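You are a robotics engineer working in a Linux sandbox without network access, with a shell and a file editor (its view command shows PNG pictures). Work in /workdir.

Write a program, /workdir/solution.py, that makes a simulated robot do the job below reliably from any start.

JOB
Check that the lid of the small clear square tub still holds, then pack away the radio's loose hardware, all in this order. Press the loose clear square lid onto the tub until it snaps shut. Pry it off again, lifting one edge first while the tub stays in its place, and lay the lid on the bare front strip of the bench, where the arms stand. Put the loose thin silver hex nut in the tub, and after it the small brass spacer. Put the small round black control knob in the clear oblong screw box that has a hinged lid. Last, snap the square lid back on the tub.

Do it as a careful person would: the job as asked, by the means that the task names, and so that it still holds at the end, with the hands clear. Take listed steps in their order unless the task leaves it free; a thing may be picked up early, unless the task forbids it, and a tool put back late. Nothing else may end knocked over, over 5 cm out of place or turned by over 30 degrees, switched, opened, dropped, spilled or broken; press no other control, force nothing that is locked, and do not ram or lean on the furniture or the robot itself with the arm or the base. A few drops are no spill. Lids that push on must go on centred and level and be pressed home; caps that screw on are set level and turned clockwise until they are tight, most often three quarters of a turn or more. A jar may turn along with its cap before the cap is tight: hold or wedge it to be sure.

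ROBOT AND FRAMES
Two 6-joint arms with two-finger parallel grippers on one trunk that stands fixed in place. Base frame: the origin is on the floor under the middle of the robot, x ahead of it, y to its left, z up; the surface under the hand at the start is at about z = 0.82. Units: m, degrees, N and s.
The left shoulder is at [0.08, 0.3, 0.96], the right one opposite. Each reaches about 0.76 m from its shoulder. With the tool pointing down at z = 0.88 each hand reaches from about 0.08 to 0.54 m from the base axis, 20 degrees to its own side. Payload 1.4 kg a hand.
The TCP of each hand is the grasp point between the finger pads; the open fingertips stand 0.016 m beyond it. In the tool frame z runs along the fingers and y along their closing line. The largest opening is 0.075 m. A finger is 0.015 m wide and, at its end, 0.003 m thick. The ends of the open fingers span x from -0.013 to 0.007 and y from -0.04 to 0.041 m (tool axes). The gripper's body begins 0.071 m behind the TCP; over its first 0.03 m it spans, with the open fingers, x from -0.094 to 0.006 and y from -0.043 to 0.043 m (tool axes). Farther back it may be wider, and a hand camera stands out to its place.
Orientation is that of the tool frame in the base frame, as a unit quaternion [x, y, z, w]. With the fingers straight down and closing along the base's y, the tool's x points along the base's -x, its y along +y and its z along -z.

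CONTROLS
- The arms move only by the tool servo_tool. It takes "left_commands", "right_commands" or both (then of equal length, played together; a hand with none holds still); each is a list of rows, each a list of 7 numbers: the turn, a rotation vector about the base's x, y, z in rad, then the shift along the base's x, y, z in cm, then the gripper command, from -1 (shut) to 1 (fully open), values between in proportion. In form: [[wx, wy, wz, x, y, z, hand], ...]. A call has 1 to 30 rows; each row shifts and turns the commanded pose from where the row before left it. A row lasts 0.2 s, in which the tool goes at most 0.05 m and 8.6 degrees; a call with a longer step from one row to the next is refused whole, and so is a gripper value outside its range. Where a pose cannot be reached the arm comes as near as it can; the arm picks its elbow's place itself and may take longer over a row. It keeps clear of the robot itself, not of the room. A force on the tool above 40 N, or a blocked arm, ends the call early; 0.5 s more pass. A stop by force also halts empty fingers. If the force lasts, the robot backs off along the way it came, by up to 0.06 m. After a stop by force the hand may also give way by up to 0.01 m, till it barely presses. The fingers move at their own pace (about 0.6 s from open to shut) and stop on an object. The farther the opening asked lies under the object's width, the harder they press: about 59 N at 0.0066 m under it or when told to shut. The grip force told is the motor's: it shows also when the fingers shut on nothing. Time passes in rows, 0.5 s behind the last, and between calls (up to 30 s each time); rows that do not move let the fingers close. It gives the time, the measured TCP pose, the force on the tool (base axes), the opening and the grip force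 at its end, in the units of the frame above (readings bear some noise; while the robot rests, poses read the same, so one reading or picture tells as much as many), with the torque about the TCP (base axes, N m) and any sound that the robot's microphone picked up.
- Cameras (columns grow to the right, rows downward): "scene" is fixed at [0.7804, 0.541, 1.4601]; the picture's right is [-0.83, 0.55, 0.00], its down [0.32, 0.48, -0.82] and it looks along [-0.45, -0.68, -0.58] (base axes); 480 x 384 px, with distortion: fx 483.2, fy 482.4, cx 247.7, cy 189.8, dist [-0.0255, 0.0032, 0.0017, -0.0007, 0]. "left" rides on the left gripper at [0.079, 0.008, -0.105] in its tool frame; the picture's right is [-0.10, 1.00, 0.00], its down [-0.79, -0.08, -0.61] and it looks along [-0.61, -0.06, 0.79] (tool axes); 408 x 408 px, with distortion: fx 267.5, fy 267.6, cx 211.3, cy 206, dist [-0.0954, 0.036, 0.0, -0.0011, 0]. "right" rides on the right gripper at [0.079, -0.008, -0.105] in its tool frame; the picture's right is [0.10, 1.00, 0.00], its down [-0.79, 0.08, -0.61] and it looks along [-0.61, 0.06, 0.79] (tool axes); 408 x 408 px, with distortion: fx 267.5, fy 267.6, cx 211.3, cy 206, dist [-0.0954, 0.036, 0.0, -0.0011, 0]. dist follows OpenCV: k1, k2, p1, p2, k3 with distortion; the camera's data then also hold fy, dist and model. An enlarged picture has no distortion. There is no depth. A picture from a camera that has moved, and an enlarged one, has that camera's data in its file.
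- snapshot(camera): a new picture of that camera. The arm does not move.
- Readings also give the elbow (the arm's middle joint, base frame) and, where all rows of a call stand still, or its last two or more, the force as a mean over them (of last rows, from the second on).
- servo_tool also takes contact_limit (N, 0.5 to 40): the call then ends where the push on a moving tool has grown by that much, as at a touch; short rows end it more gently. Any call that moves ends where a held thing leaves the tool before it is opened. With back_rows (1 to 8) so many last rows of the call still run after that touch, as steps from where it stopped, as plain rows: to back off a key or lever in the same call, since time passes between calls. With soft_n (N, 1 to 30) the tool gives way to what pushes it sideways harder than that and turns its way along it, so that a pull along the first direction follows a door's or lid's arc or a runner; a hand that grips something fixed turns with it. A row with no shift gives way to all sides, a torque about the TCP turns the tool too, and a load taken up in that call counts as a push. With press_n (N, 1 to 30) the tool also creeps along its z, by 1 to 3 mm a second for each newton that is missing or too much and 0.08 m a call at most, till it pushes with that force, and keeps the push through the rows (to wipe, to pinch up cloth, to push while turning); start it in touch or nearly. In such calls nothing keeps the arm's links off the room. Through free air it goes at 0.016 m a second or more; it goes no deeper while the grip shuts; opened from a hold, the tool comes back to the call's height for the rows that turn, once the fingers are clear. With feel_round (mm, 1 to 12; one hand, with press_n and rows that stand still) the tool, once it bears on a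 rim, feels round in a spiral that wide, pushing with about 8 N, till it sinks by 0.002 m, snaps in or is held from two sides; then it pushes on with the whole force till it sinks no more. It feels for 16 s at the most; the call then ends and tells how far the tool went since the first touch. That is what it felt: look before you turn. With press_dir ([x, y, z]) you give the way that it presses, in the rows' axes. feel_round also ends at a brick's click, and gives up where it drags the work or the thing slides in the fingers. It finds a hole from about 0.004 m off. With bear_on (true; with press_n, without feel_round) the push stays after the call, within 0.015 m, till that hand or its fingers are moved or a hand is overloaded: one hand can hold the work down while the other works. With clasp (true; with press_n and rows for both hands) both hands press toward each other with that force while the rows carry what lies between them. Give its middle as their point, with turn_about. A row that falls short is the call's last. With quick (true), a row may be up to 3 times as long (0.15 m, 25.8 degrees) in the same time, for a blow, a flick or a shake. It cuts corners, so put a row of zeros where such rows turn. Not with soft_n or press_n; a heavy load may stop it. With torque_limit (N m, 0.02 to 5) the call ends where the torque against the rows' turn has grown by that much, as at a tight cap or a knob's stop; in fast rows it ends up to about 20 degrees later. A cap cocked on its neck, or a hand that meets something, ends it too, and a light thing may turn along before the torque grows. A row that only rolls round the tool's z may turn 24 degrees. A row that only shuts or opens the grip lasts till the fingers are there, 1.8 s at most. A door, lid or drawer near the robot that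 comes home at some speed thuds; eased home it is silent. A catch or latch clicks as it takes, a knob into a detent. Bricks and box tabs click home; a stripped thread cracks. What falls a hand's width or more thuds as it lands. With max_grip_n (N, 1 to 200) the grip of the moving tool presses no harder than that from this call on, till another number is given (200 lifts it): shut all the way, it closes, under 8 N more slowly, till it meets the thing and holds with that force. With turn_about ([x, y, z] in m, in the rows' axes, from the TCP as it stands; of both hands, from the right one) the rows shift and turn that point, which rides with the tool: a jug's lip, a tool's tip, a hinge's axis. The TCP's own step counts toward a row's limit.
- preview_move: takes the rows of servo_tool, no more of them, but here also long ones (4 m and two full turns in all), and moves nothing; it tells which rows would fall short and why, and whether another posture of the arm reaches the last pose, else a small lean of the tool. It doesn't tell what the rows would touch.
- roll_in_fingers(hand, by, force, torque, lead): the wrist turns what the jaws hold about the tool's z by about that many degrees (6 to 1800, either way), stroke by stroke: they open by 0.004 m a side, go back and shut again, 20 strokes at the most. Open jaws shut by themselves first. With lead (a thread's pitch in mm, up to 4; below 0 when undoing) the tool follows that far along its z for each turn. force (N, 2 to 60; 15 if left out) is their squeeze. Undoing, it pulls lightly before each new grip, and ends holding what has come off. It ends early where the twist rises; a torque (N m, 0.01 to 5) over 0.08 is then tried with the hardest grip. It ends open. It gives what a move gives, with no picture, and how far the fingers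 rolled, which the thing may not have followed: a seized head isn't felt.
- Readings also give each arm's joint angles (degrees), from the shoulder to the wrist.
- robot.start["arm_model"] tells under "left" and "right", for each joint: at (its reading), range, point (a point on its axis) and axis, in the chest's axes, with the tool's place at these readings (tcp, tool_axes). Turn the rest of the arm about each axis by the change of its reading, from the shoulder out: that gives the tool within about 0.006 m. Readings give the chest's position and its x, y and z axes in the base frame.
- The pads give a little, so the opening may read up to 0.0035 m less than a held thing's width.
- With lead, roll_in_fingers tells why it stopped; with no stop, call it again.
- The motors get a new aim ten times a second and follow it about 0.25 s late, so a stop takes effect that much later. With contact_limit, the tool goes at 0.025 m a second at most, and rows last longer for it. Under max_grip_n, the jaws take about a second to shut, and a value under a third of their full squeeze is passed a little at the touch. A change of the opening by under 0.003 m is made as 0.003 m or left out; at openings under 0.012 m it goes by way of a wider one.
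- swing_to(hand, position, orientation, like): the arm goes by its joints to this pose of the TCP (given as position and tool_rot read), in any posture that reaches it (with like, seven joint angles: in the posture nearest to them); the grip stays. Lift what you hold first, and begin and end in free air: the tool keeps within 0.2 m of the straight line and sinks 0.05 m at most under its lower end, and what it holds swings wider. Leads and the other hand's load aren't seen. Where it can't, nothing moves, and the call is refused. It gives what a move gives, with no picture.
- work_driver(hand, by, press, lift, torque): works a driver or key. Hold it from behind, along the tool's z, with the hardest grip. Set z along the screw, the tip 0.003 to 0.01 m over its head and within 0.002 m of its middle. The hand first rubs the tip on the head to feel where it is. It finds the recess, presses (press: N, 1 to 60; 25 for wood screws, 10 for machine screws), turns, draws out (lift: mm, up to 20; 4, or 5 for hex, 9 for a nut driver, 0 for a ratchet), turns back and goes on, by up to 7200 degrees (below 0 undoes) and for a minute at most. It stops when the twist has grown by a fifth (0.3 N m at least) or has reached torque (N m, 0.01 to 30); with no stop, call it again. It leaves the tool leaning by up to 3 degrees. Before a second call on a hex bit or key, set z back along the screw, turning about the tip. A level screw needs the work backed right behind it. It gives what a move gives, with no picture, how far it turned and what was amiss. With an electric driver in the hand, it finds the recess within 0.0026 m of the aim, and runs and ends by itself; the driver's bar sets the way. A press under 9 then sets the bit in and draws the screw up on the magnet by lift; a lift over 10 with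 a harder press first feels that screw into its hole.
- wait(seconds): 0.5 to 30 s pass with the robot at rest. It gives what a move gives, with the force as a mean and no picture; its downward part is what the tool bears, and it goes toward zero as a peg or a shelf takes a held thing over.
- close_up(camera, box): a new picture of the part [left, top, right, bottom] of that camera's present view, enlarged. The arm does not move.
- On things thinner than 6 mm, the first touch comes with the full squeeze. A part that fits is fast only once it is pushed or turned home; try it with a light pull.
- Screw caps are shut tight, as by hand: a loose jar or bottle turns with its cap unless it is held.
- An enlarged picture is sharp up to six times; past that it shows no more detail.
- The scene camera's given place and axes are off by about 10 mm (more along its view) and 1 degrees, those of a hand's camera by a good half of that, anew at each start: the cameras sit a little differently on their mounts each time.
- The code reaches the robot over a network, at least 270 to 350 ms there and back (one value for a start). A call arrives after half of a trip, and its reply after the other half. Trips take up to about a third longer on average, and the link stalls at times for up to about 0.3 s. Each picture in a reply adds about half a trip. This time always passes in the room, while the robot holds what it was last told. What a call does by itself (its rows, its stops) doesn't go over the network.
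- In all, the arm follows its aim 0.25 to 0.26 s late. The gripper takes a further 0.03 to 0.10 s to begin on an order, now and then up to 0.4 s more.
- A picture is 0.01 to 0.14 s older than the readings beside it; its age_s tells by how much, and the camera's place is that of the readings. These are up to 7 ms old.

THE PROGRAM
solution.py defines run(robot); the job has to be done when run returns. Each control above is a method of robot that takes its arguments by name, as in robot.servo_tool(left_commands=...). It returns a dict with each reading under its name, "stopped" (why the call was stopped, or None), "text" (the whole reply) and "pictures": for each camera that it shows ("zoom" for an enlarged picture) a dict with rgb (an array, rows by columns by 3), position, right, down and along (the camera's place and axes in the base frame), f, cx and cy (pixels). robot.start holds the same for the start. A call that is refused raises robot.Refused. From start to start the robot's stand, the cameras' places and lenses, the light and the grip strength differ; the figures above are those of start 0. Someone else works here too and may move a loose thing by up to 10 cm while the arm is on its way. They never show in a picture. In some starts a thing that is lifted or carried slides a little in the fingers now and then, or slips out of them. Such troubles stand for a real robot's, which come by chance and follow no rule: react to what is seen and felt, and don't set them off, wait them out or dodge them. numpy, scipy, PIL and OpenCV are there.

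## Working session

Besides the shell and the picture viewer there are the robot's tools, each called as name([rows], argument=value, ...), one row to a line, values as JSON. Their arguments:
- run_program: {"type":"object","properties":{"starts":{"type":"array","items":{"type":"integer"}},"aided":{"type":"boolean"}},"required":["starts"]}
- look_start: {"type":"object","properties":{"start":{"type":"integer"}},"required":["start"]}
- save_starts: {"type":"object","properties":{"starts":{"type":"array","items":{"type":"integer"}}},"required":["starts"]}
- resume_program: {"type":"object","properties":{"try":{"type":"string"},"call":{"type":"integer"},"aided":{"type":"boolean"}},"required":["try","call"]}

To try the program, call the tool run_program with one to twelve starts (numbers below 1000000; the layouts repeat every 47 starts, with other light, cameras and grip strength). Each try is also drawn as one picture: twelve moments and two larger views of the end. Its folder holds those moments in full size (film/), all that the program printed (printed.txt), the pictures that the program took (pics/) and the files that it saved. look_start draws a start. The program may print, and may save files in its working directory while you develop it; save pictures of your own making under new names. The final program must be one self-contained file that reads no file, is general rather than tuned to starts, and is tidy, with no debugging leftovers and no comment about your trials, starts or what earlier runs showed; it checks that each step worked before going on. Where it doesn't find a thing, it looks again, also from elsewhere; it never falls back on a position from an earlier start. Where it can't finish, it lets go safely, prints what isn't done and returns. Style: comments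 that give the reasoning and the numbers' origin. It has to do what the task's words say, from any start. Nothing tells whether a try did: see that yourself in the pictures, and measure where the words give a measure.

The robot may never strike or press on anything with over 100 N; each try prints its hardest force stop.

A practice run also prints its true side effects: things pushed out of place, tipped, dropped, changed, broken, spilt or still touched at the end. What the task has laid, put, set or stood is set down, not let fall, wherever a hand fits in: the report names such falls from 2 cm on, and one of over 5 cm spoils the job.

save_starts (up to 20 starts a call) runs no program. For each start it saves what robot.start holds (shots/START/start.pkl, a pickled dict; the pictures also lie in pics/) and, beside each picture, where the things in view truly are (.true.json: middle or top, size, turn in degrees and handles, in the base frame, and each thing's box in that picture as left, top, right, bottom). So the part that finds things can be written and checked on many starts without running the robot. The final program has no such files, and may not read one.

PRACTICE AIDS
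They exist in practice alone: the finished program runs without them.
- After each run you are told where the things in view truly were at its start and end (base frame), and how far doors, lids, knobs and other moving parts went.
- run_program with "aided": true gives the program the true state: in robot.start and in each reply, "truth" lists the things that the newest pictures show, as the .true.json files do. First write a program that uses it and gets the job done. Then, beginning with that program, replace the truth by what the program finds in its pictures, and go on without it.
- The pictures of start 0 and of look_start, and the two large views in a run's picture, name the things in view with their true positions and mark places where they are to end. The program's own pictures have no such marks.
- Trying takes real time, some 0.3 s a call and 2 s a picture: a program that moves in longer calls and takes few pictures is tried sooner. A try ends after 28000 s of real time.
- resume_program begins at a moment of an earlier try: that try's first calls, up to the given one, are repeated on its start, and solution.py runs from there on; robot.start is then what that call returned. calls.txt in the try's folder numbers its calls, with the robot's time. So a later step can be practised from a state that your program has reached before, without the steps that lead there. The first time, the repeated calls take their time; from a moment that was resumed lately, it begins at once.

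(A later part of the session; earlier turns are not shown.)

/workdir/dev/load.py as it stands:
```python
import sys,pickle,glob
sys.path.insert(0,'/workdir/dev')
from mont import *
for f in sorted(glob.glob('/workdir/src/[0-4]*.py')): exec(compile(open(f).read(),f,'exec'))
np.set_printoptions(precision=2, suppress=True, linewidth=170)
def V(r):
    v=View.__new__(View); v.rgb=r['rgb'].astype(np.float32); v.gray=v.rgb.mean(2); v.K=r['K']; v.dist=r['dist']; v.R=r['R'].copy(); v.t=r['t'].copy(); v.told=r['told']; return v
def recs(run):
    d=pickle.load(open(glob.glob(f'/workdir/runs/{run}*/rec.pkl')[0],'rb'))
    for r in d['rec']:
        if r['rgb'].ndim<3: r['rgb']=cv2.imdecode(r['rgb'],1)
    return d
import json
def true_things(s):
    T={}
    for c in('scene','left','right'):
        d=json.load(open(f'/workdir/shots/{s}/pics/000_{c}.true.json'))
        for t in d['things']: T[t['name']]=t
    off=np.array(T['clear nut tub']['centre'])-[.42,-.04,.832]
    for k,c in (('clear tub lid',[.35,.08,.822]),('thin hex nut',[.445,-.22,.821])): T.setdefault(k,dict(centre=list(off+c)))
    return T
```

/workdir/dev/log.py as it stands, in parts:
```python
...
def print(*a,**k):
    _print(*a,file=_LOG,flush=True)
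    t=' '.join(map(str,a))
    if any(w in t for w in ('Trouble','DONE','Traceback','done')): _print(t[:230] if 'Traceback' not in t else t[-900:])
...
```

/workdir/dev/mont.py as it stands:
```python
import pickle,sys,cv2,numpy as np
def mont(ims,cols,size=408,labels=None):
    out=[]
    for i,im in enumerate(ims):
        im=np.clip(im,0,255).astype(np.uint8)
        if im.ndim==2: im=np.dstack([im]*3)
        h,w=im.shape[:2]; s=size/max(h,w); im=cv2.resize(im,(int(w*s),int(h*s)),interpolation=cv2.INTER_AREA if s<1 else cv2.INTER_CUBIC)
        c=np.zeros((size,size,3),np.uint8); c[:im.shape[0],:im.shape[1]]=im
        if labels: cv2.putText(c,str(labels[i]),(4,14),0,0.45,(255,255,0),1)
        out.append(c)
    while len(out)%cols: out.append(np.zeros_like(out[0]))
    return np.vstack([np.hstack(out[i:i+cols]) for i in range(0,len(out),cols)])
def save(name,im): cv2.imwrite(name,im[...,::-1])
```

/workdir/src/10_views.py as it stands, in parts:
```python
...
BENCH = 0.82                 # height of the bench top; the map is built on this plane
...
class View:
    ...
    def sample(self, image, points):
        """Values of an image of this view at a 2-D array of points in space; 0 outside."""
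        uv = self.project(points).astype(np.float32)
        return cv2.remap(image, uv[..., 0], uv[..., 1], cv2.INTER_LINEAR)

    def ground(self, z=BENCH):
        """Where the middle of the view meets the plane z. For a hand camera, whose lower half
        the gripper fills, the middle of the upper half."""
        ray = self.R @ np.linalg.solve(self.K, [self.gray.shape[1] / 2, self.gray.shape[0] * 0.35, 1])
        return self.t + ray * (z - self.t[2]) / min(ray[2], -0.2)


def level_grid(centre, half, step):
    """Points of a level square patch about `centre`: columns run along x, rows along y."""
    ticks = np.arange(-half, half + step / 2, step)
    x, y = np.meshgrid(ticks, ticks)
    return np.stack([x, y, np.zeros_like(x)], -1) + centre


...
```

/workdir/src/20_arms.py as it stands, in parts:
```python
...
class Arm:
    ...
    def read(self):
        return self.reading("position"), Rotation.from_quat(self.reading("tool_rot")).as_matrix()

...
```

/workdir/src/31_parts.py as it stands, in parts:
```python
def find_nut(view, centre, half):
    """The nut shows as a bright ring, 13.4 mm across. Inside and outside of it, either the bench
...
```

```bash
cd /workdir && sed -n 331,650p src/40_job.py; cat dev/log.py
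```

```text
        return max(self.rate(arm, pinch(point, R), R, OPEN, [self.tub])
                   for R in (tool_axes(self.tub.seen.yaw + yaw, lean) for yaw in range(0, 360, 90)))

    def way_into_tub(self, arm, lean):
        """The best rating, and the hand's axes, for reaching into the tub. Square to its walls, the
        fingers have most room. More lean gives more reach; 20 degrees more dip a part's end by 3 mm."""
        options = []
        for yaw, more in product(range(0, 360, 15), (0, 10, 20)):
            R = tool_axes(self.tub.seen.yaw + yaw, lean + more)
            rating = self.rate(arm, pinch(self.tub.foot + UP * 0.004, R), R, 0.025, [self.tub])
            options.append((rating - abs(nearest_angle(yaw, 0, 90)) / 60 - more / 200, R))
        return max(options, key=lambda option: option[0])

    def over_tub(self, arm, lean):
        """Bring a hand over the tub, wherever that now stands. Returns the hand's axes."""
        for _ in range(TRIES):
            R = self.way_into_tub(arm, lean)[1]
            self.travel(arm, arm.reach(hover(self.tub.foot, R), R))
            if self.still_there(arm, self.tub):
                return R
        raise Failed("the tub cannot be made out from close by")

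    def seen_in_tub(self, arm, part, lean):
        """Look for a part in the tub, and if it is not there, elsewhere. Tells whether it is in the tub."""
        arm.grip(OPEN)
        self.over_tub(arm, lean)
        seen = part.spot(arm.zoom(arm.look(), self.tub.foot, 0.04), self.tub.foot, 0.025)
        if seen.score > 0.75 * part.sure:            # there is no clutter in there to mistake for it
            part.seen = seen
        else:
            self.find(part)
        return self.tub.holds(part.foot)

    def place_in_tub(self, R, gap):
        """The TCP for letting go over the tub's floor: fingers clear of the walls, parts apart."""
        axes, options = self.tub.seen.axes(), []
        for offset in product(np.arange(-0.012, 0.013, 0.003), repeat=2):
            # The floor is 1 mm thick and the hand comes to rest within 1.5 mm: 2 mm of fall are left.
            p = pinch(self.tub.foot + axes[:, :2] @ offset + UP * 0.0035, R)
            points = (hand_points(gap) @ R.T + p - self.tub.foot) @ axes
            free = 0.029 - np.abs(points[points[:, 2] < TUB_HEIGHT + 0.003, :2]).max()
            apart = min(np.linalg.norm(np.subtract(offset, other)) for other in self.taken or [(0, 0)])
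            options.append((3 * min(free, 0.006) + apart, p))
        return max(options, key=lambda option: option[0])[1]

    def close_tub(self):
        """Take the lid and press it on the tub till it snaps."""
        if not self.snapped:
            arm = self.pick(self.lid, (25, 15, 35), self.lid_rating, force=40)
            for _ in range(3):
                self.press_on(arm)
                if self.snapped:
                    break
            else:
                raise Failed("the lid does not snap on")
            self.release(arm, OPEN)
            R = arm.pose()[1]
            arm.move(hover(self.tub.foot + UP * TUB_HEIGHT, R, 0.035), R)
            self.still_there(arm, self.shut)

    def measure_lid(self, arm):
        """Bring the lid's pose in the hand up to date. Returns the close picture, or None if it cannot."""
        view = arm.look()
        (p, R), load = arm.pose(), arm.load
        axes = R @ load.axes
        top = p + R @ load.foot + axes[:, 2] * LID_HEIGHT
        close = arm.zoom(view, top, 0.052)
        fit = fit_tilted_lid(close, top, axes, R[:, 1])
        if fit:
            arm.load = Load(self.lid, arm, fit[0] - fit[1][:, 2] * LID_HEIGHT, fit[1])
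        return fit and close

    def press_on(self, arm):
        """Centre the held lid over the tub and press."""
        def above(height):
            return arm.load.pose_for(self.tub.foot + UP * (TUB_HEIGHT + height), nearest_angle(self.tub.seen.yaw, yaw, 90))

        for _ in range(TRIES):
            yaw = max(self.tub.seen.yaw + np.arange(0, 360, 90),
                      key=lambda yaw: self.rate(arm, *arm.load.pose_for(self.tub.foot + UP * TUB_HEIGHT, yaw), OPEN, [self.tub]))
            p, R = above(0.025)
            self.travel(arm, arm.reach(p + np.cross(R[:, 1], UP) * 0.015, R))
            if self.still_there(arm, self.tub):
                break
        else:
            raise Failed("the tub cannot be made out from close by")
        # From here the tub's rim shows through the lid, so one picture measures both.
        for height in (0.012, 0.02):
            arm.move(*above(height), pace=0.01)
            close = self.measure_lid(arm)
            if close:
                break
        else:
            raise Failed("the lid sits askew in the fingers")
        seen = self.tub.spot(close, self.tub.foot, 0.004)
        if seen.score > 0.7:
            self.tub.seen = seen
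        self.shut.seen = Seen(self.tub.foot + UP * SHUT_HEIGHT, self.tub.seen.yaw)
        arm.move(*above(0.003), pace=0.004)
        arm.settle(*above(0.002))
        arm.settle(*above(-0.0005), high=0.001)
        # It takes 12 to 16 N; a lid that has not snapped at twice that stands on the rim.
        with suppress(Failed):                       # the robot may end the push itself, as blocked
            for _ in range(7):
                home = self.snapped                  # one more push after the snap seats all round
                play({arm: arm.winding(-UP * 4, self.tub.foot + UP * TUB_HEIGHT)})
                if home or arm.pose()[0][2] < above(-0.022)[0][2]:
                    break
        play({arm: arm.unwinding()})

    def open_tub(self):
        """Pry the lid off and lay it on the front strip."""
        if self.snapped:
            self.lay_down(self.pry())
        if not self.lid_on_strip():
            self.lay_down(self.pick(self.lid, (25, 15, 35), lambda arm, lean: 0, force=40))
            if not self.lid_on_strip():
                raise Failed("the lid does not lie on the front strip")

    def lid_on_strip(self):
        self.find(self.lid)
        return self.lid.foot[0] < self.front + 0.15 and not self.tub.holds(self.lid.foot)

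    def plan_pry(self):
        """Which hand lifts and which holds, the heading from the holder to the lifter, and the side of it
        on which the lid's edge rises."""
        options = []
        for yaw, side, arms in product(nearest_angle(self.shut.seen.yaw, 90, 90) + np.array([0, 180]), (-1, 1),
                                       (self.arms, self.arms[::-1])):
            along, edge = self.pry_axes(yaw, side)
            grips = pry_grips(self.shut, along, edge)
            score = min(self.rate(arm, *pose, OPEN, [self.tub, self.lid]) for arm, pose in zip(arms, grips))
            score += 0.05 * arms[0].side + 0.02 * self.swing_angle(arms[0], *grips[0], edge)
            options.append((score, *arms, yaw, side))
        best = max(options, key=lambda option: option[0])
        if best[0] == -np.inf:
            raise Failed("the two hands cannot both reach the tub")
        return best[1:]

    def pry_axes(self, yaw, side):
        along, edge, _ = about("z", nearest_angle(self.shut.seen.yaw, yaw, 90)).T
        return along, edge * side

    def swung(self, p, R, edge, degrees, rise):
        """The lifter's pose with the lid swung up about its far edge, and risen along its own normal."""
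        hinge, spin = self.shut.foot + UP * TUB_HEIGHT - edge * 0.03, turn(np.cross(edge, UP) * np.radians(degrees))
        return hinge + spin @ (p - hinge + UP * rise), spin @ R

    def swing_angle(self, lifter, p, R, edge):
        """How far the lid can be swung up: 18 degrees, or less where the arm's reach ends before."""
        return next((degrees for degrees in (18, 14, 10, 6, 3)
                     if lifter.room(*self.swung(p, R, edge, degrees, 0.028)) > 10), 0)

    def take_hold(self, lifter, holder, yaw, side):
        """Close one hand on the lid and the other on the tub."""
        poses = []
        for number, arm in enumerate((lifter, holder)):
            # Leaning as for its grip, a hand's camera would look along the bench, not at it.
            p, R = pry_grips(self.shut, *self.pry_axes(yaw, side))[number]
            ahead = np.cross(R[:, 1], UP)
            self.travel(arm, arm.reach_towards(p + UP * 0.055 - ahead * 0.005, tool_axes(heading(ahead), 25)),
                        alone=arm is lifter)
            there = self.still_there(arm, self.shut)
            self.tub.seen = Seen(self.shut.foot + UP * TUB_HEIGHT, self.shut.seen.yaw)
            if not there:
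                raise Failed("the tub has been moved")
            # Each hand goes by its own sight of the lid, and waits where the other has room to look.
            p, R = pry_grips(self.shut, *self.pry_axes(yaw, side))[number]
            poses.append((p, R))
            arm.drive(arm.reach_towards(p + UP * 0.05 - ahead * (0.06 if arm is lifter else 0.03), R))
            arm.look()
        for arm, (p, R) in zip((lifter, holder), poses):
            arm.move(p - R[:, 2] * 0.025, R)
            arm.move(p, R, pace=0.008)
            arm.settle(p, R, flat=0.001, high=0.001, degrees=1)
        # The lifter shuts first: the holder's slanted grip would tip a tub that stands free.
        lifter.grip(0.0, max_grip_n=200)
        holder.grip(0.0, max_grip_n=35)
        if min(lifter.gap(), holder.gap()) < 0.055:
            raise Failed("the fingers have not caught the tub")

    def pry(self):
        """One hand holds the tub while the other rolls the lid up about one edge. Returns the latter."""
        lifter, holder, yaw, side = self.plan_pry()
        self.take_hold(lifter, holder, yaw, side)
        load = Load(self.lid, lifter, self.shut.foot + UP * (SHUT_HEIGHT - LID_HEIGHT), self.shut.seen.axes())
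        edge = self.pry_axes(yaw, side)[1]
        rim, axis = self.shut.foot + UP * TUB_HEIGHT + edge * 0.03, np.cross(edge, UP)
        # Equal and opposite twists leave the tub where it is. The lid lets go at about 1.2 N m;
        # if it has not at 1.4, its edge is pulled as well.
        for step in range(10):
            pull, twist = (UP * 3, axis * 0.05) if step > 6 else (UP * 0, axis * 0.2)
            with suppress(Failed):                   # the robot may end the call, as blocked, just as the lid pops
                play({holder: holder.winding(-pull, rim, -twist), lifter: lifter.winding(pull, rim, twist)})
            if not self.snapped:
                break
            if min(lifter.gap(), holder.gap()) < 0.057:
                raise Failed("the fingers have slid off the tub")
        else:
            raise Failed("the lid does not come off")
        lifter.load = load
        # While both unwind, the lid swings up about the edge that is still on the rim.
        p, R = lifter.pose()
        angle = self.swing_angle(lifter, p, R, edge)
        swing = [lifter.reach(*self.swung(p, R, edge, angle * share, 0.003 * share)) - lifter.joints()
                 for share in ramp(1, 6)]
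        play({holder: holder.unwinding(), lifter: lifter.unwinding() + swing})
        # The holder's upper pad leans over that edge, so it leaves first. Then the lid rises along
        # its own normal, which takes its skirt and the finger beside it away from the wall.
        holder.grip(OPEN)
        here, axes = holder.pose()
        holder.move(here - axes[:, 2] * 0.04, axes, pace=0.01)
        lifter.move(*self.swung(p, R, edge, angle, 0.028), pace=0.007)
        return lifter

    def pack(self, part):
        """Put a small part on the tub's floor."""
        # One that has slipped out of the fingers near the tub may be in it already.
        nearer = self.arms[0] if self.tub.foot[1] > 0 else self.arms[1]
        if self.tub.distance(part.foot) > 0.02 or not self.seen_in_tub(nearer, part, 20):
            arm = self.pick(part, (10, 0, 20, 30, 40), lambda arm, lean: self.way_into_tub(arm, lean)[0])
            lean, opening = np.degrees(np.arccos(-arm.pose()[1][2, 2])), max(arm.gap() + 0.007, 0.013)
            R = self.over_tub(arm, lean)
            p = self.place_in_tub(R, opening)
            arm.move(p + UP * 0.03, R)
            arm.settle(p + UP * 0.03, R, flat=0.002, high=0.004, degrees=2)
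            arm.move(p, R, pace=0.006, once=True)
            arm.settle(p, R, flat=0.003, high=0.002, degrees=2, tries=3)
            self.check_load(arm)
            self.release(arm, opening)
            arm.move(p + UP * HOVER, R, pace=0.01)
            if not self.seen_in_tub(arm, part, lean):
                raise Failed(f"the {part.name} has not landed in the tub")
        self.taken.append(((part.foot - self.tub.foot) @ self.tub.seen.axes())[:2])
        self.loose.remove(part)

    def knob_in_box(self):
        """Look whether the knob lies in the screw box; if not, find it."""
        self.park(*self.arms)
        place = self.box.foot + UP * 0.009
        before = min(self.behind, key=lambda view: np.linalg.norm(view.ground() - place))
        seen = find_newcomer(before, self.scene_view(place, 0.07), place, 0.05)
        if not (self.box.holds(seen.centre) and self.knob.accept(seen)):
            self.find(self.knob)
        return self.box.holds(self.knob.foot)

    def pack_knob(self):
        """Put the knob in the screw box, from as low as the hand can get."""
        knob, box = self.knob, self.box
        if box.distance(knob.foot) > 0.03 or not self.knob_in_box():
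            # Held by its upper part, it stands out beyond the tips, which adds to the reach.
            arm = self.pick(knob, (25, 15, 35, 45), lambda arm, lean: -20 * np.linalg.norm(box.foot - arm.chain.points[0]),
                            above=0.004)
            for _ in range(TRIES):
                goal, fall = plan_drop(arm, arm.load.foot + arm.load.axes[:, 2] * 0.007, box, self.clutter)
                if fall > 0.048:
                    raise Failed("the screw box is out of reach")
                # A long move may end 3 mm too far out, where the robot's own solver goes astray. So the
                # elbow stays bent till the hand is 0.11 m over its goal.
                self.travel(arm, goal - SHOULDER * np.radians(9) + BEND * np.radians(16))
                before = box.foot
                self.find(box)
                if np.linalg.norm(box.foot - before) < 0.005:
                    break
            else:
                raise Failed("the screw box does not stay in its place")
            arm.drive(goal - SHOULDER * np.radians(7), pace=0.008, once=True)
            arm.drive(goal - SHOULDER * np.radians(2), pace=0.008, once=True)
            arm.sink(goal)
            self.check_load(arm)
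            if arm.pose()[0][2] - arm.pose_at(goal)[0][2] + fall > 0.05:
                raise Failed("the hand does not get low enough over the screw box")
            self.release(arm, 0.027)
            arm.drive(arm.joints() - SHOULDER * np.radians(9) + BEND * np.radians(6), pace=0.01, once=True)
            if not self.knob_in_box():
                raise Failed("the knob has not landed in the screw box")
        self.loose.remove(knob)

    def steps(self):
        return [("look over the bench", self.survey),
                ("snap the lid on the tub", self.close_tub),
                ("pry the lid off and lay it on the front strip", self.open_tub),
                ("put the nut in the tub", lambda: self.pack(self.nut)),
                ("put the spacer in the tub", lambda: self.pack(self.spacer)),
                ("put the knob in the screw box", self.pack_knob),
                ("snap the lid back on the tub", self.close_tub)]

    def attempt(self, name, step):
        """Do a step, beginning anew after each mishap. Tells whether it got done."""
        for _ in range(TRIES):
            try:
                step()
                return True
            except (Failed, self.link.robot.Refused) as trouble:
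                print(f"Trouble while trying to {name}: {trouble}.")
                self.come_to_rest()
        return False

    def come_to_rest(self):
        for _ in range(2):                           # a thing may slip while it is being laid down
            try:
                return self.let_go()
            except (Failed, self.link.robot.Refused) as trouble:
                print(f"Trouble while letting go: {trouble}.")


def run(robot):
    job = Job(Link(robot))
    steps = job.steps()
    while steps and job.attempt(*steps[0]):
        steps.pop(0)
    job.come_to_rest()
    print("Not done: " + "; ".join(name for name, _ in steps) + "." if steps else "All done.")


# ================= dev harness
import pickle, time, traceback, os
np.set_printoptions(precision=1, suppress=True, linewidth=200)
_print=print; _LOG=open('log.txt','w')
def print(*a,**k):
    _print(*a,file=_LOG,flush=True)
    t=' '.join(map(str,a))
    if any(w in t for w in ('Trouble','DONE','Traceback','done')): _print(t[:230] if 'Traceback' not in t else t[-900:])
REC=[]; TRUTH={}; T0=time.time(); LINK=[None]
NAMES={'tub':'clear nut tub','shut tub':'clear tub lid','lid':'clear tub lid','nut':'thin hex nut','spacer':'brass spacer','knob':'spare control knob','screw box':'clear screw box'}
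def now(): l=LINK[0]; return f"#{l.count} {l.readings['time_s']:.0f}s"
def rec(tag,view,**k):
    REC.append(dict(tag=f"{LINK[0].count}{tag}",rgb=view.rgb.astype(np.uint8),K=view.K,dist=view.dist,R=view.R.copy(),t=view.t.copy(),told=view.told,truth=dict(TRUTH),**k))
def tr(name):
    t=TRUTH.get(NAMES[name]); return f"[true {np.array(t['centre'])*1e3} y{t.get('yaw')} t{t.get('tilt')} z{t.get('foot_top_z')}]" if t else ''
_call=Link.call
def call(s,name,**k):
    r=_call(s,name,**k); s.count=getattr(s,'count',0)+1
    for t in r.get('truth') or []: TRUTH[t['name']]=t
    if r.get('heard'): print('  ',now(),'HEARD',r['heard'])
    if r.get('stopped'): print('  ',now(),'STOPPED',r['stopped'])
    for line in r.get('text','').split('\n'):
        if any(w in line.lower() for w in ('short','reach','slid','left the')): print('   text:',line[:200])
    return r
Link.call=call; Link.count=0
def wrap(cls,name,before=None,after=None):
    f=getattr(cls,name) if cls else globals()[name]
    def g(*a,**k):
        if before: before(*a,**k)
        r=f(*a,**k)
        if after: after(r,*a,**k)
        return r
    g.__name__=name
    if cls: setattr(cls,name,g)
    else: globals()[name]=g
def rel(a,p,R):
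    m=-a.miss(p,R); return f"{m[:3]*1e3} {np.degrees(m[3:])}"
def pose(a):
    p,R=a.pose(); return f"{a.name[0]} {p*1e3} h{heading(np.cross(R[:,1],UP)):.0f} l{np.degrees(np.arccos(-R[2,2])):.0f} tip{(p[2]+min((R@[s*TIP_HALF,0,TIP])[2] for s in(-1,1))-BENCH)*1e3:.1f}"
def a_look(v,a): rec('look'+a.name[0],v); (not v.located) and print('  ',now(),'NOT LOCATED',pose(a))
wrap(Arm,'look',after=a_look)
wrap(None,'zoom',after=lambda v,link,cam,*a:rec('zoom'+cam[0],v))
wrap(Arm,'snapshot')
wrap(Thing,'accept',after=lambda ok,t,s:print('  ',now(),'see',t.name,'ok' if ok else 'NO',f"{s.score:.2f} {s.centre*1e3} y{s.yaw:.1f} rise{s.rise[2]*1e3:.1f}",tr(t.name)))
wrap(Arm,'settle',after=lambda ok,a,p,R,**k:print('  ',now(),'settle',a.name[0],bool(ok),rel(a,p,R)))
wrap(Arm,'grip',after=lambda r,a,o,**k:o<.07 and print('  ',now(),f'grip {o*1e3:.0f} gap {a.gap()*1e3:.1f}',pose(a),'F',a.reading('wrist_force')))
def peek(*names):
    if TRUTH and JOB[0].scene: JOB[0].scene_view(JOB[0].tub.foot,.08); return ' '.join(tr(n) for n in names)
    return ''
wrap(Job,'travel',after=lambda r,j,a,q,**k:k.get('alone',True) and print('  ',now(),'at',pose(a),'miss',rel(a,*a.pose_at(q))))
wrap(Job,'choose_grip',after=lambda r,j,t,*a:print('  ',now(),'grip plan',t.name,r[0].name,r[1:]))
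wrap(Job,'find',before=lambda j,t:print('  ',now(),'FIND',t.name))
wrap(Job,'measure_lid',before=lambda j,a:setattr(a,'_l',a.load),after=lambda r,j,a:print('  ',now(),'lid in hand moved' if r else 'LID FIT FAILED',(a.load.foot-a._l.foot)*1e3,np.degrees(turn_between(a._l.axes,a.load.axes)),'est',(a.pose()[0]+a.pose()[1]@a.load.foot)*1e3,tr('lid')))
wrap(BenchMap,'rescale',before=lambda b,f,p:print('   rescale %.4f'%f,len(b.frames)))
wrap(None,'plan_drop',after=lambda r,a,k,*x:print('  ',now(),'drop plan',a.name,k*1e3,r[0] is not None and ('fall %.0f'%(r[1]*1e3),(a.pose_at(r[0])[0]+a.pose_at(r[0])[1]@k)*1e3,np.degrees(r[0]))))
def b_release(j,a,o):
    if a.load and TRUTH and PEEK:
        p,R=a.pose(); c=p+R@(a.load.foot+a.load.axes[:,2]*a.load.thing.size[2]/2); j.scene_view(c,.08); print('  ',now(),'release',a.load.thing.name,'est',c*1e3,tr(a.load.thing.name))
wrap(Job,'release',before=b_release)
class _P(pickle.Pickler):
    def persistent_id(s,o):
        if o is s.robot: return 'robot'
        if isinstance(o,dict) and 'pictures' in o: return 'readings'
        n=getattr(o,'__name__',None)
        if callable(o) and n and globals().get(n) is o and getattr(o,'__module__','')==Link.__module__: return 'c:'+n
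class _U(pickle.Unpickler):
    def persistent_load(s,k): return s.robot if k=='robot' else s.robot.start if k=='readings' else globals()[k[2:]]
View.__getstate__=lambda s:{k:(np.zeros(v.shape,np.uint8) if k=='gray' else v) for k,v in s.__dict__.items() if k!='rgb'}
JOB=[None]; SKIP=(); HEARD=''; PEEK=True; RESUME=None; STOP=99
def run(robot):
    first=0
    if RESUME:
        u=_U(open(RESUME,'rb')); u.robot=robot; job,first=u.load(); [setattr(a,'slack',np.clip(a.slack,-2*DEAD_BAND,2*DEAD_BAND)) for a in job.arms]; job.link.heard+=HEARD; TRUTH.update({t['name']:t for t in robot.start.get('truth') or []})
    else: job=Job(Link(robot))
    LINK[0]=job.link; JOB[0]=job; left=[]
    try:
        steps=job.steps()
        for i in range(first,min(STOP,len(steps))):
            if i in SKIP: continue
            print(now(),'=== STEP',i,steps[i][0],'real %.0f'%(time.time()-T0))
            if i:
                with open(f's{i}.ck','wb') as f: p=_P(f,4); p.robot=robot; p.dump((job,i))
            if not job.attempt(*steps[i]): left=steps[i:]; break
            if i==0: print('   front',job.front)
        job.come_to_rest()
        print(now(),'NOT DONE' if left else 'ALL DONE','real %.0f'%(time.time()-T0))
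    except Exception: print(traceback.format_exc())
    finally:
        for r in REC: r['rgb']=cv2.imencode('.png',r['rgb'])[1]
        pickle.dump(dict(rec=REC,fr=FR),open('rec.pkl','wb'))
MOVES=False; FR=[]
def b_play(m,**k):
    for a in m: a._w=getattr(a,'_w0',np.zeros(6))
def a_play(r,m,**k):
    if any(a.wound.any() or a._w.any() for a in m):
        print('  ',now(),'push',' | '.join(f"{pose(a)} F{a.reading('wrist_force')} T{a.reading('wrist_torque')*10} g{a.gap()*1e3:.1f}" for a in m), peek('tub','lid') if PEEK and not any(a.wound.any() for a in m) else '')
    for a in m: a._w0=a.wound.copy()
wrap(None,'play',before=b_play,after=a_play)
def b_move(a,q,**k): a._m=(a.pose()[0],LINK[0].count)
def a_move(r,a,q,**k):
    p,R=a.pose_at(q); m=-a.miss(p,R)[:3]*1e3; n=LINK[0].count-a._m[1]
    if MOVES or (n>1 or np.abs(m).max()>5) and not k.get('once'): print('  ',now(),'move',a.name[0],n,(p-a._m[0])*1e3,'miss',m,'F',a.reading('wrist_force'),*(('q',np.degrees(a.joints()),'told',a.reading('joint angles')) if MOVES>1 else ()))
wrap(Arm,'drive',before=b_move,after=a_move)
wrap(Arm,'sink',after=lambda r,a,q:print('  ',now(),'sink',rel(a,*a.pose_at(q)),'q',np.degrees(a.joints()),'slack',np.degrees(a.slack)))
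wrap(Job,'seen_in_tub',after=lambda r,j,a,p,l:print('  ',now(),'in tub',p.name,r,f"{p.seen.score:.2f}",p.foot*1e3,tr(p.name)))
wrap(Job,'swing_angle',after=lambda r,j,a,*k:a.load and print('  ',now(),'swing',r))
```

```bash
cd /workdir && grep -h -A12 "thin hex nut" shots/0/pics/*scene*.true.json | head -40; tail -45 solution.py; cat dev/see.py
```

```text
{"time_s": 0.0, "things": [{"name": "clear nut tub", "centre": [0.37, -0.09, 0.832], "size": [0.06, 0.06, 0.024], "yaw": -90.0, "tilt": 0, "foot_top_z": [0.82, 0.844], "box": [226, 219, 264, 250]}, {"name": "thin hex nut", "centre": [0.395, -0.27, 0.821], "size": [0.016, 0.014, 0.002], "yaw": -90.0, "tilt": 0, "foot_top_z": [0.82, 0.822]}, {"name": "brass spacer", "centre": [0.415, 0.03, 0.823], "size": [0.02, 0.006, 0.006], "yaw": -90.0, "tilt": 0, "foot_top_z": [0.82, 0.826], "box": [257, 276, 265, 286]}, {"name": "spare control knob", "centre": [0.49, 0.09, 0.827], "size": [0.017, 0.017, 0.014], "yaw": -90.0, "tilt": 0, "foot_top_z": [0.82, 0.834], "box": [239, 312, 250, 325]}, {"name": "clear screw box", "centre": [0.673, -0.064, 0.834], "size": [0.081, 0.057, 0.025], "yaw": -72.0, "tilt": 0, "foot_top_z": [0.821, 0.846], "box": [79, 281, 133, 328]}, {"name": "tester's sliding jaw", "centre": [0.534, 0.236, 0.842], "handles": [[0.534, 0.23, 0.844]], "moves": "slides", "axis": [0.0, 1.0, 0.0], "now": -0.0, "shut_open": [0.0, 0.006], "box": [267, 383, 283, 389]}, {"name": "orange AA cell", "centre": [0.505, 0.4, 0.829], "size": [0.05, 0.014, 0.014], "yaw": -2.0, "tilt": 0, "foot_top_z": [0.822, 0.836]}, {"name": "cell tester", "centre": [0.549, 0.27, 0.833], "size": [0.09, 0.062, 0.027], "yaw": -90.0, "tilt": 0, "foot_top_z": [0.82, 0.847]}, {"name": "blue cell tray", "centre": [0.505, 0.41, 0.827], "size": [0.13,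 0.07, 0.014], "yaw": -90.0, "tilt": 0, "foot_top_z": [0.82, 0.834]}, {"name": "red AA cell", "centre": [0.505, 0.42, 0.829], "size": [0.05, 0.014, 0.014], "yaw": 2.0, "tilt": 0, "foot_top_z": [0.822, 0.836]}, {"name": "battery pack", "centre": [0.555, -0.257, 0.829], "size": [0.128, 0.066, 0.011], "yaw": -89.0, "tilt": 0, "foot_top_z": [0.824, 0.835], "box": [103, 201, 151, 241]}, {"name": "back cover", "centre": [0.56, -0.266, 0.824], "size": [0.158, 0.085, 0.006], "yaw": -89.0, "tilt": 0, "foot_top_z": [0.821, 0.827], "box": [94, 200, 154, 244]}, {"name": "blue AA cell", "centre": [0.505, 0.44, 0.829], "size": [0.05, 0.014, 0.014], "yaw": 0.0, "tilt": 0, "foot_top_z": [0.822, 0.836]}, {"name": "green AA cell", "centre": [0.505, 0.46, 0.829], "size": [0.05, 0.014, 0.014], "yaw": -2.0, "tilt": 0, "foot_top_z": [0.822, 0.836]}, {"name": "precision screwdriver", "centre": [0.635, -0.366, 0.825], "size": [0.14, 0.011, 0.011], "yaw": -131.0, "tilt": 0, "foot_top_z": [0.82, 0.831], "box": [62, 192, 90, 232]}, {"name": "open radio", "centre": [0.56, -0.094, 0.845], "size": [0.182, 0.095, 0.047], "yaw": -90.0, "tilt": 0, "foot_top_z": [0.821, 0.868], "box": [114, 221, 200, 309]}]}
            if i in SKIP: continue
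            print(now(),'=== STEP',i,steps[i][0],'real %.0f'%(time.time()-T0))
            if i:
                with open(f's{i}.ck','wb') as f: p=_P(f,4); p.robot=robot; p.dump((job,i))
            if not job.attempt(*steps[i]): left=steps[i:]; break
            if i==0: print('   front',job.front)
        job.come_to_rest()
        print(now(),'NOT DONE' if left else 'ALL DONE','real %.0f'%(time.time()-T0))
    except Exception: print(traceback.format_exc())
    finally:
        for r in REC: r['rgb']=cv2.imencode('.png',r['rgb'])[1]
        pickle.dump(dict(rec=REC,fr=FR),open('rec.pkl','wb'))
MOVES=False; FR=[]
def b_play(m,**k):
    for a in m: a._w=getattr(a,'_w0',np.zeros(6))
def a_play(r,m,**k):
    if any(a.wound.any() or a._w.any() for a in m):
        print('  ',now(),'push',' | '.join(f"{pose(a)} F{a.reading('wrist_force')} T{a.reading('wrist_torque')*10} g{a.gap()*1e3:.1f}" for a in m), peek('tub','lid') if PEEK and not any(a.wound.any() for a in m) else '')
    for a in m: a._w0=a.wound.copy()
wrap(None,'play',before=b_play,after=a_play)
def b_move(a,q,**k): a._m=(a.pose()[0],LINK[0].count)
def a_move(r,a,q,**k):
    p,R=a.pose_at(q); m=-a.miss(p,R)[:3]*1e3; n=LINK[0].count-a._m[1]
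    if MOVES or (n>1 or np.abs(m).max()>5) and not k.get('once'): print('  ',now(),'move',a.name[0],n,(p-a._m[0])*1e3,'miss',m,'F',a.reading('wrist_force'),*(('q',np.degrees(a.joints()),'told',a.reading('joint angles')) if MOVES>1 else ()))
wrap(Arm,'drive',before=b_move,after=a_move)
wrap(Arm,'sink',after=lambda r,a,q:print('  ',now(),'sink',rel(a,*a.pose_at(q)),'q',np.degrees(a.joints()),'slack',np.degrees(a.slack)))
wrap(Job,'seen_in_tub',after=lambda r,j,a,p,l:print('  ',now(),'in tub',p.name,r,f"{p.seen.score:.2f}",p.foot*1e3,tr(p.name)))
wrap(Job,'swing_angle',after=lambda r,j,a,*k:a.load and print('  ',now(),'swing',r))
SKIP=(1,2,4,5,6)
wrap(Outline,'find',after=lambda s,o,v,c,h:h==0.01 and print('   scale sight',s.score,s.rise*1e3))
def pack(self,part):
    for lean,force in [(10,20),(0,20),(20,20),(10,6),(0,6),(10,50),(0,50),(0,12),(10,12)]:
        try:
            arm=self.pick(part,(lean,),lambda a,l:0 if a.name=='right' else -np.inf,force=force); g=arm.gap()
            p,R=arm.pose(); out=[]
            def pk():
                v=arm.snapshot(); pp,RR=arm.pose(); t=TRUTH['thin hex nut']; out.append(f"rel{(np.array(t['centre'])-pp)*1e3} t{t['tilt']} g{arm.gap()*1e3:.1f}"); return v,pp+RR@[0,0,TIP]
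            pk()
            arm.move(p+UP*.02,R,pace=.015); pk()
            arm.move(p+[-.08,.05,.02],R,pace=.03); arm.move(p+UP*.02,R,pace=.03); v,c=pk(); arm.zoom(v,c,.02)
            arm.move(p+UP*.002,R,pace=.006,once=True); self.release(arm,.028); arm.move(p+UP*.045,R)
            print('NUT',lean,force,' | '.join(out))
        except Failed as e:
            print('NUT',lean,force,'FAIL',str(e)[:70],' | '.join(out)); self.come_to_rest()
Job.pack=pack
exec(open('/workdir/dev/load.py').read())
import re
R=recs(sys.argv[1])['rec']; lo,hi=int(sys.argv[2]),int(sys.argv[3]); cols=int(sys.argv[4]) if len(sys.argv)>4 else 5
R=[r for r in R if lo<=int(re.match(r'\d+',r['tag'])[0])<=hi and (len(sys.argv)<6 or sys.argv[5] in r['tag'])]
save('/workdir/m0.png',mont([r['rgb'] for r in R],cols,min(1500//cols,480),[r['tag'] for r in R])); print(len(R))
```

```bash
cd /workdir && grep -E "see nut|NUT|grip 0" runs/034_start15/log.txt | cut -c1-200 | head -40
```

```text
   #38 63s see nut ok 0.97 [ 391.5 -267.3  822. ] y0.4 rise0.0 [true [ 395. -270.  821.] y-90.0 t0 z[0.82, 0.822]]
   #45 97s see nut ok 0.97 [ 391.4 -267.1  822. ] y-0.1 rise0.0 [true [ 395. -270.  821.] y-90.0 t0 z[0.82, 0.822]]
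   #51 108s grip 0 gap 13.1 r [ 390.5 -265.   836.5] h-0 l10 tip-0.3 F [-0.4  0.   7.5]
NUT 10 20 rel[  4.5  -1.  -14.5] t0 g13.1 | rel[  3.9  -1.2 -15.1] t1 g12.9 | rel[  4.9  -1.5 -14.4] t0 g12.9
   #66 124s see nut ok 0.96 [ 391.9 -264.4  822. ] y28.8 rise0.0 [true [ 395. -268.  821.] y-61.0 t0 z[0.82, 0.822]]
   #71 138s grip 0 gap 14.8 r [ 390.9 -263.7  835.6] h29 l0 tip-0.5 F [-0.1  1.3  6.1]
NUT 0 20 rel[  3.1  -2.3 -14.6] t0 g14.8 | rel[  4.5  -2.5 -15. ] t1 g14.8 | rel[  3.7  -3.2 -14.5] t0 g14.8
   #86 155s see nut ok 0.97 [ 390.1 -264.2  822. ] y27.6 rise0.0 [true [ 394. -267.  821.] y-62.0 t0 z[0.82, 0.822]]
   #91 168s grip 0 gap 12.9 r [ 389.9 -263.4  836.5] h28 l21 tip-0.5 F [-0.3  0.1  6.8]
NUT 20 20 rel[  4.1  -2.6 -15.5] t1 g12.9 | rel[  3.8  -2.8 -16.1] t1 g12.9 | rel[  4.3  -3.5 -15.2] t1 g12.9
   #106 184s see nut ok 0.97 [ 389.6 -263.9  822. ] y-4.5 rise0.0 [true [ 393. -267.  821.] y-35.0 t0 z[0.82, 0.822]]
   #112 199s grip 0 gap 13.3 r [ 386.9 -264.2  836.3] h55 l10 tip-0.5 F [-1.5  0.1  5.8]
NUT 10 6 rel[  3.1  -1.8 -14.3] t1 g13.3 | rel[  3.4  -1.8 -16. ] t1 g13.3 | rel[  2.9  -1.4 -15.3] t1 g13.3
   #127 217s see nut ok 0.94 [ 385.2 -264.3  822. ] y25.3 rise0.0 [true [ 389. -267.  821.] y-5.0 t0 z[0.82, 0.822]]
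   #132 230s grip 0 gap 15.4 r [ 384.3 -261.6  835.3] h26 l0 tip-0.7 F [-0.1 -0.9  5.4]
NUT 0 6 rel[  3.7  -3.4 -14.3] t1 g15.4 | rel[  4.   -3.  -14.4] t1 g15.4 | rel[  4.2  -2.4 -14.3] t0 g15.4
   #147 246s see nut ok 0.96 [ 383.1 -262.1  822. ] y25.3 rise0.0 [true [ 387. -265.  821.] y-4.0 t0 z[0.82, 0.822]]
   #152 258s grip 0 gap 12.5 r [ 380.6 -262.4  835.8] h25 l10 tip-1.0 F [-4.4  0.2  6.2]
NUT 10 50 rel[  2.4  -3.6 -12.8] t10 g12.5 | rel[  2.5  -3.1 -13.7] t9 g12.5 | rel[  2.4  -3.3 -12.9] t10 g12.5
   #167 275s see nut ok 0.92 [ 380.  -262.4  822. ] y-6.6 rise0.0 [true [ 384. -265.  821.] y24.0 t0 z[0.82, 0.822]]
   #172 286s grip 0 gap 14.4 r [ 377.7 -261.7  834.7] h53 l1 tip-1.3 F [-0.9 -0.6  4.9]
NUT 0 50 rel[  3.3  -1.3 -12.7] t0 g14.4 | rel[  3.7  -0.8 -14.3] t1 g14.4 | rel[  3.3  -1.8 -14. ] t1 g14.4
   #187 304s see nut ok 0.96 [ 376.1 -260.   822. ] y-6.9 rise0.0 [true [ 380. -263.  821.] y23.0 t0 z[0.82, 0.822]]
   #192 314s grip 0 gap 15.0 r [ 376.8 -257.4  835.5] h-7 l1 tip-0.5 F [2.7 0.5 4.5]
NUT 0 12 rel[  3.2  -3.6 -14.5] t0 g15.0 | rel[  4.1  -2.9 -15.3] t0 g15.0 | rel[  4.   -3.8 -14.4] t0 g15.0
   #207 330s see nut ok 0.96 [ 377.3 -257.9  822. ] y-6.9 rise0.0 [true [ 380. -261.  821.] y23.0 t0 z[0.82, 0.822]]
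   #212 344s grip 0 gap 13.1 r [ 376.9 -254.5  835.4] h-6 l10 tip-1.4 F [-2.9 -1.6  4.6]
NUT 10 12 rel[  6.1  -2.5 -12.4] t6 g13.1 | rel[  6.1  -2.2 -13. ] t6 g13.1 | rel[  6.   -2.  -12.9] t6 g13.1
```

```bash
cd /workdir && cat dev/load.py | head -40; python3 - <<'E'
exec(open('/workdir/dev/load.py').read())
R=recs('034_start15')['rec']
print([r['tag'] for r in R][:60])
E
```

```text
import sys,pickle,glob
sys.path.insert(0,'/workdir/dev')
from mont import *
for f in sorted(glob.glob('/workdir/src/[0-4]*.py')): exec(compile(open(f).read(),f,'exec'))
np.set_printoptions(precision=2, suppress=True, linewidth=170)
def V(r):
    v=View.__new__(View); v.rgb=r['rgb'].astype(np.float32); v.gray=v.rgb.mean(2); v.K=r['K']; v.dist=r['dist']; v.R=r['R'].copy(); v.t=r['t'].copy(); v.told=r['told']; return v
def recs(run):
    d=pickle.load(open(glob.glob(f'/workdir/runs/{run}*/rec.pkl')[0],'rb'))
    for r in d['rec']:
        if r['rgb'].ndim<3: r['rgb']=cv2.imdecode(r['rgb'],1)
    return d
import json
def true_things(s):
    T={}
    for c in('scene','left','right'):
        d=json.load(open(f'/workdir/shots/{s}/pics/000_{c}.true.json'))
        for t in d['things']: T[t['name']]=t
    off=np.array(T['clear nut tub']['centre'])-[.42,-.04,.832]
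    for k,c in (('clear tub lid',[.35,.08,.822]),('thin hex nut',[.445,-.22,.821])): T.setdefault(k,dict(centre=list(off+c)))
    return T
['4zooml', '20zoomr', '34lookr', '35zoomr', '38zooms', '39zooms', '40zooms', '41zooms', '44lookr', '45zoomr', '58zoomr', '60zooms', '65lookr', '66zoomr', '78zoomr', '80zooms', '85lookr', '86zoomr', '98zoomr', '100zooms', '105lookr', '106zoomr', '119zoomr', '121zooms', '126lookr', '127zoomr', '139zoomr', '141zooms', '146lookr', '147zoomr', '159zoomr', '161zooms', '166lookr', '167zoomr', '179zoomr', '181zooms', '186lookr', '187zoomr', '199zoomr', '201zooms', '206lookr', '207zoomr', '219zoomr', '221zooms']
```

```bash
cd /workdir && python3 - <<'E'
exec(open('/workdir/dev/load.py').read())
R={r['tag']:r for r in recs('034_start15')['rec']}
ims=[];tags=[]
for t in ('45zoomr','66zoomr','86zoomr','106zoomr'):
    r=R[t]; v=V(r); s=find_nut(v,v.ground(BENCH+.002)*0+np.r_[np.array(r['truth']['thin hex nut']['centre'][:2]),BENCH+.002],0.012)
    g=level_grid(s.centre,0.014,0.00008); im=v.sample(v.rgb,g); im=np.clip((im-im.min())/(im.max()-im.min())*255,0,255).astype(np.uint8)
    c=im.shape[0]//2
    cv2.line(im,(c,c),(int(c+100*np.cos(np.radians(s.yaw))),int(c+100*np.sin(np.radians(s.yaw)))),(255,0,0),1)
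    ims.append(im); tags.append(f"{t} {s.yaw:.0f} true {r['truth']['thin hex nut']['yaw']}")
for t in ('58zoomr','78zoomr','98zoomr','159zoomr'): ims.append(R[t]['rgb']); tags.append(t)
save('/workdir/m0.png',mont(ims,4,360,tags))
E
```

```text
(no output)
```

View /workdir/m0.png

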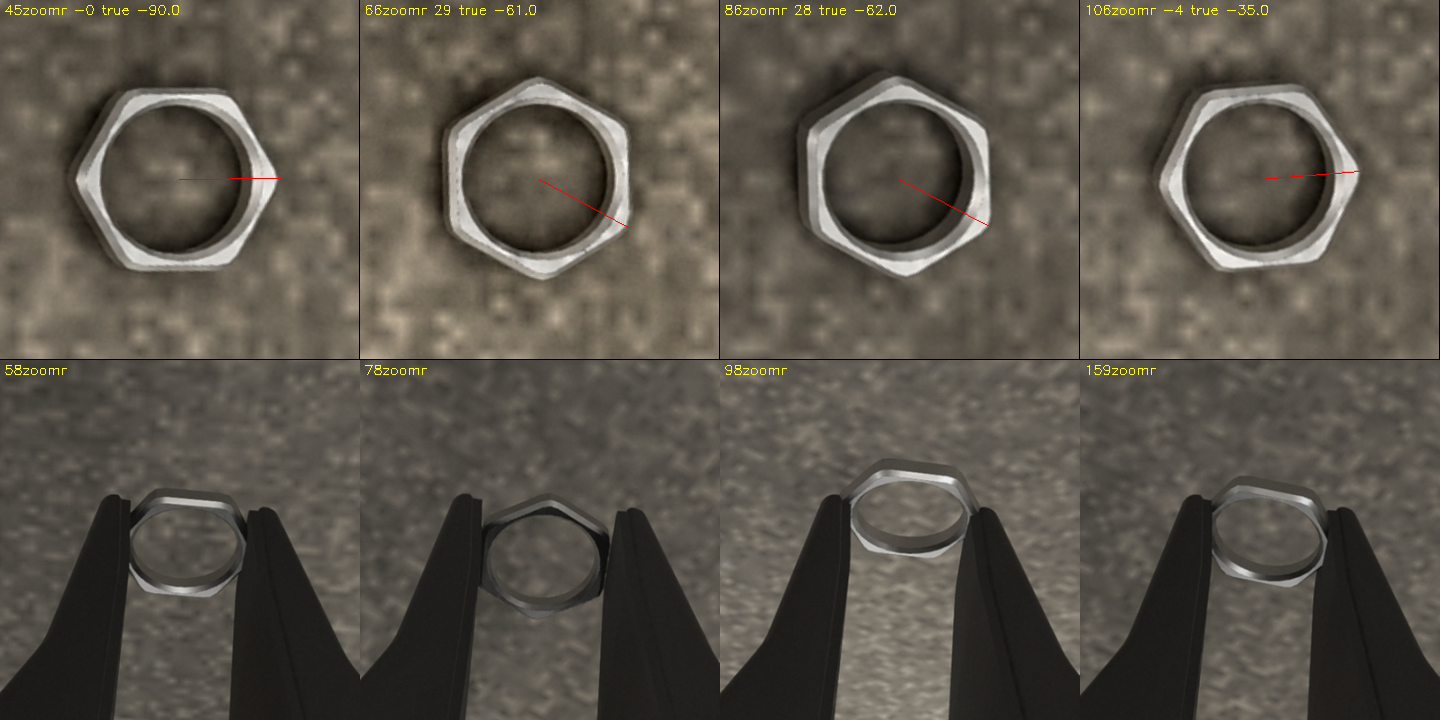

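```bash
cd /workdir && awk '/STEP 1/,/STEP 2/' runs/033_start17/log.txt | cut -c1-220
```

```text
#41 62s === STEP 1 snap the lid on the tub real 191
   #41 62s grip plan lid left (0, 25, 0.063)
   #43 94s at l [360.7 130.1 880.8] h1 l25 tip43.8 miss [-0.8  1.2 -1.2] [0.2 0.1 0.1]
   #45 94s see lid ok 1.00 [350.5 128.4 824.5] y0.6 rise-0.1 [true [350. 130. 822.] y-90.0 t0 z[0.82, 0.824]]
   #48 100s settle l True [ 0.6 -0.3 -0.9] [ 0.1 -0.1 -0.3]
   #50 104s grip 0 gap 62.3 l [348.5 128.5 836.3] h1 l25 tip-0.8 F [-1.   0.9  4.4]
   #52 108s at l [435.6  10.  885.8] h1 l25 tip48.8 miss [0.6 0.8 0.6] [-0.2 -0.1 -0. ]
   #54 108s see tub ok 0.70 [421.9   9.1 844. ] y0.6 rise-0.0 [true [420.  10. 832.] y-90.0 t0 z[0.82, 0.844]]
   #57 111s lid in hand moved [0.  0.2 0.2] [-1.1  0.  -0.5] est [421.    9.5 853.7] [true [420.  10. 856.] y-90.0 t1 z[0.853, 0.858]]
   #58 116s settle l True [-0.1  0.  -0.6] [0.2 0.2 0. ]
   #59 118s settle l True [-0.4  0.3  0.2] [ 0.1  0.2 -0. ]
   #60 119s push l [419.3   9.9 858.7] h-0 l25 tip21.6 F[-3.8  1.7  3.9] T[ 0.7 -0.8  0.7] g62.3 
   #61 121s push l [418.5  10.  858. ] h-1 l25 tip21.0 F[-2.6  0.9  8.4] T[ 1.7 -0.7  0.5] g62.3 
   #62 122s push l [417.9  10.2 856.6] h-1 l25 tip19.6 F[-2.2  1.1 12.2] T[ 2.4 -0.8  0.1] g62.3 
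   #63 124s push l [417.1  10.3 855.8] h-1 l24 tip18.7 F[ 0.  -1.3 16.2] T[ 2.8 -0.8  0.3] g62.3 
   #64 125s push l [416.4  11.  854.5] h-1 l24 tip17.5 F[-1.8 -0.8 19.6] T[ 3.4 -1.4  0.8] g62.3 
   #65 127s push l [413.9  12.3 851.9] h-1 l24 tip14.8 F[-0.6 -1.4 25.5] T[3.2 0.8 1. ] g62.3 
   #66 128s STOPPED stopped in row 2 (left hand): the force on the tool passed its limit at 40 N (the readings are from after the stop); the commanded pose is now the measured one
   #67 130s push l [421.7   7.6 860.1] h-1 l26 tip23.1 F[-0.1 -0.8  2.5] T[1.1 0.6 0.2] g62.3 [true [421.  11. 832.] y-90.0 t0 z[0.82, 0.844]] [true [422.   7. 847.] y-92.0 t1 z[0.844, 0.85]]
   #70 134s move l 2 [-0.   0.  12.1] miss [-0.5 -0.6  2.8] F [ 4.3 -5.4 -0.7]
   #71 135s at l [433.3   8.7 886.8] h-0 l25 tip49.8 miss [-1.7 -0.3  1.3] [-0.5  0.5 -0.1]
   #73 135s see tub ok 0.77 [420.8  12.  844. ] y0.5 rise0.0 [true [419.  13. 832.] y-90.0 t0 z[0.82, 0.844]]
   #76 138s lid in hand moved [-0.3  0.1  0.5] [ 0.8 -0.3  0.3] est [421.1  15.3 850.4] [true [420.  16. 853.] y-91.0 t1 z[0.85, 0.856]]
   #81 148s settle l True [ 0.4  0.2 -0.6] [ 0.  -0.2  0.1]
   #83 150s settle l True [-0.4  0.1  0.6] [ 0.1  0.  -0.1]
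   #84 152s push l [415.4  13.4 856.9] h-0 l25 tip19.8 F[ 3.2 -3.9  4.5] T[ 0.2  0.3 -0.1] g62.3 
   #85 153s push l [415.7  14.5 855.5] h0 l24 tip18.4 F[-3.5  4.4  5.8] T[-0.2 -1.6 -0.2] g62.3 
   #86 155s HEARD snap
   #86 155s push l [414.1  13.3 854.2] h-0 l24 tip17.1 F[ 2.8 -2.4  9.3] T[ 0.1  0.  -0.3] g62.3 
   #87 156s push l [413.   14.  852.9] h-0 l24 tip15.8 F[-1.3  2.3 14. ] T[-1.1 -2.3  0. ] g62.3 
   #88 158s push l [416.3  12.5 856.7] h0 l25 tip19.7 F[ 2.6 -3.   2. ] T[ 0.3  0.1 -0.1] g62.3 [true [417.  14. 832.] y-90.0 t0 z[0.82, 0.844]] [true [417.  14. 843.] y-91.0 t0 z[0.84, 0.845]]
   #90 158s release lid est [418.6  12.9 842.2] [true [417.  13. 843.] y-91.0 t0 z[0.84, 0.845]]
   #94 162s see shut tub ok 1.00 [418.6  12.6 845.2] y0.0 rise-0.6 [true [417.  13. 843.] y-91.0 t0 z[0.841, 0.845]]
#94 162s === STEP 2 pry the lid off and lay it on the front strip real 362
```

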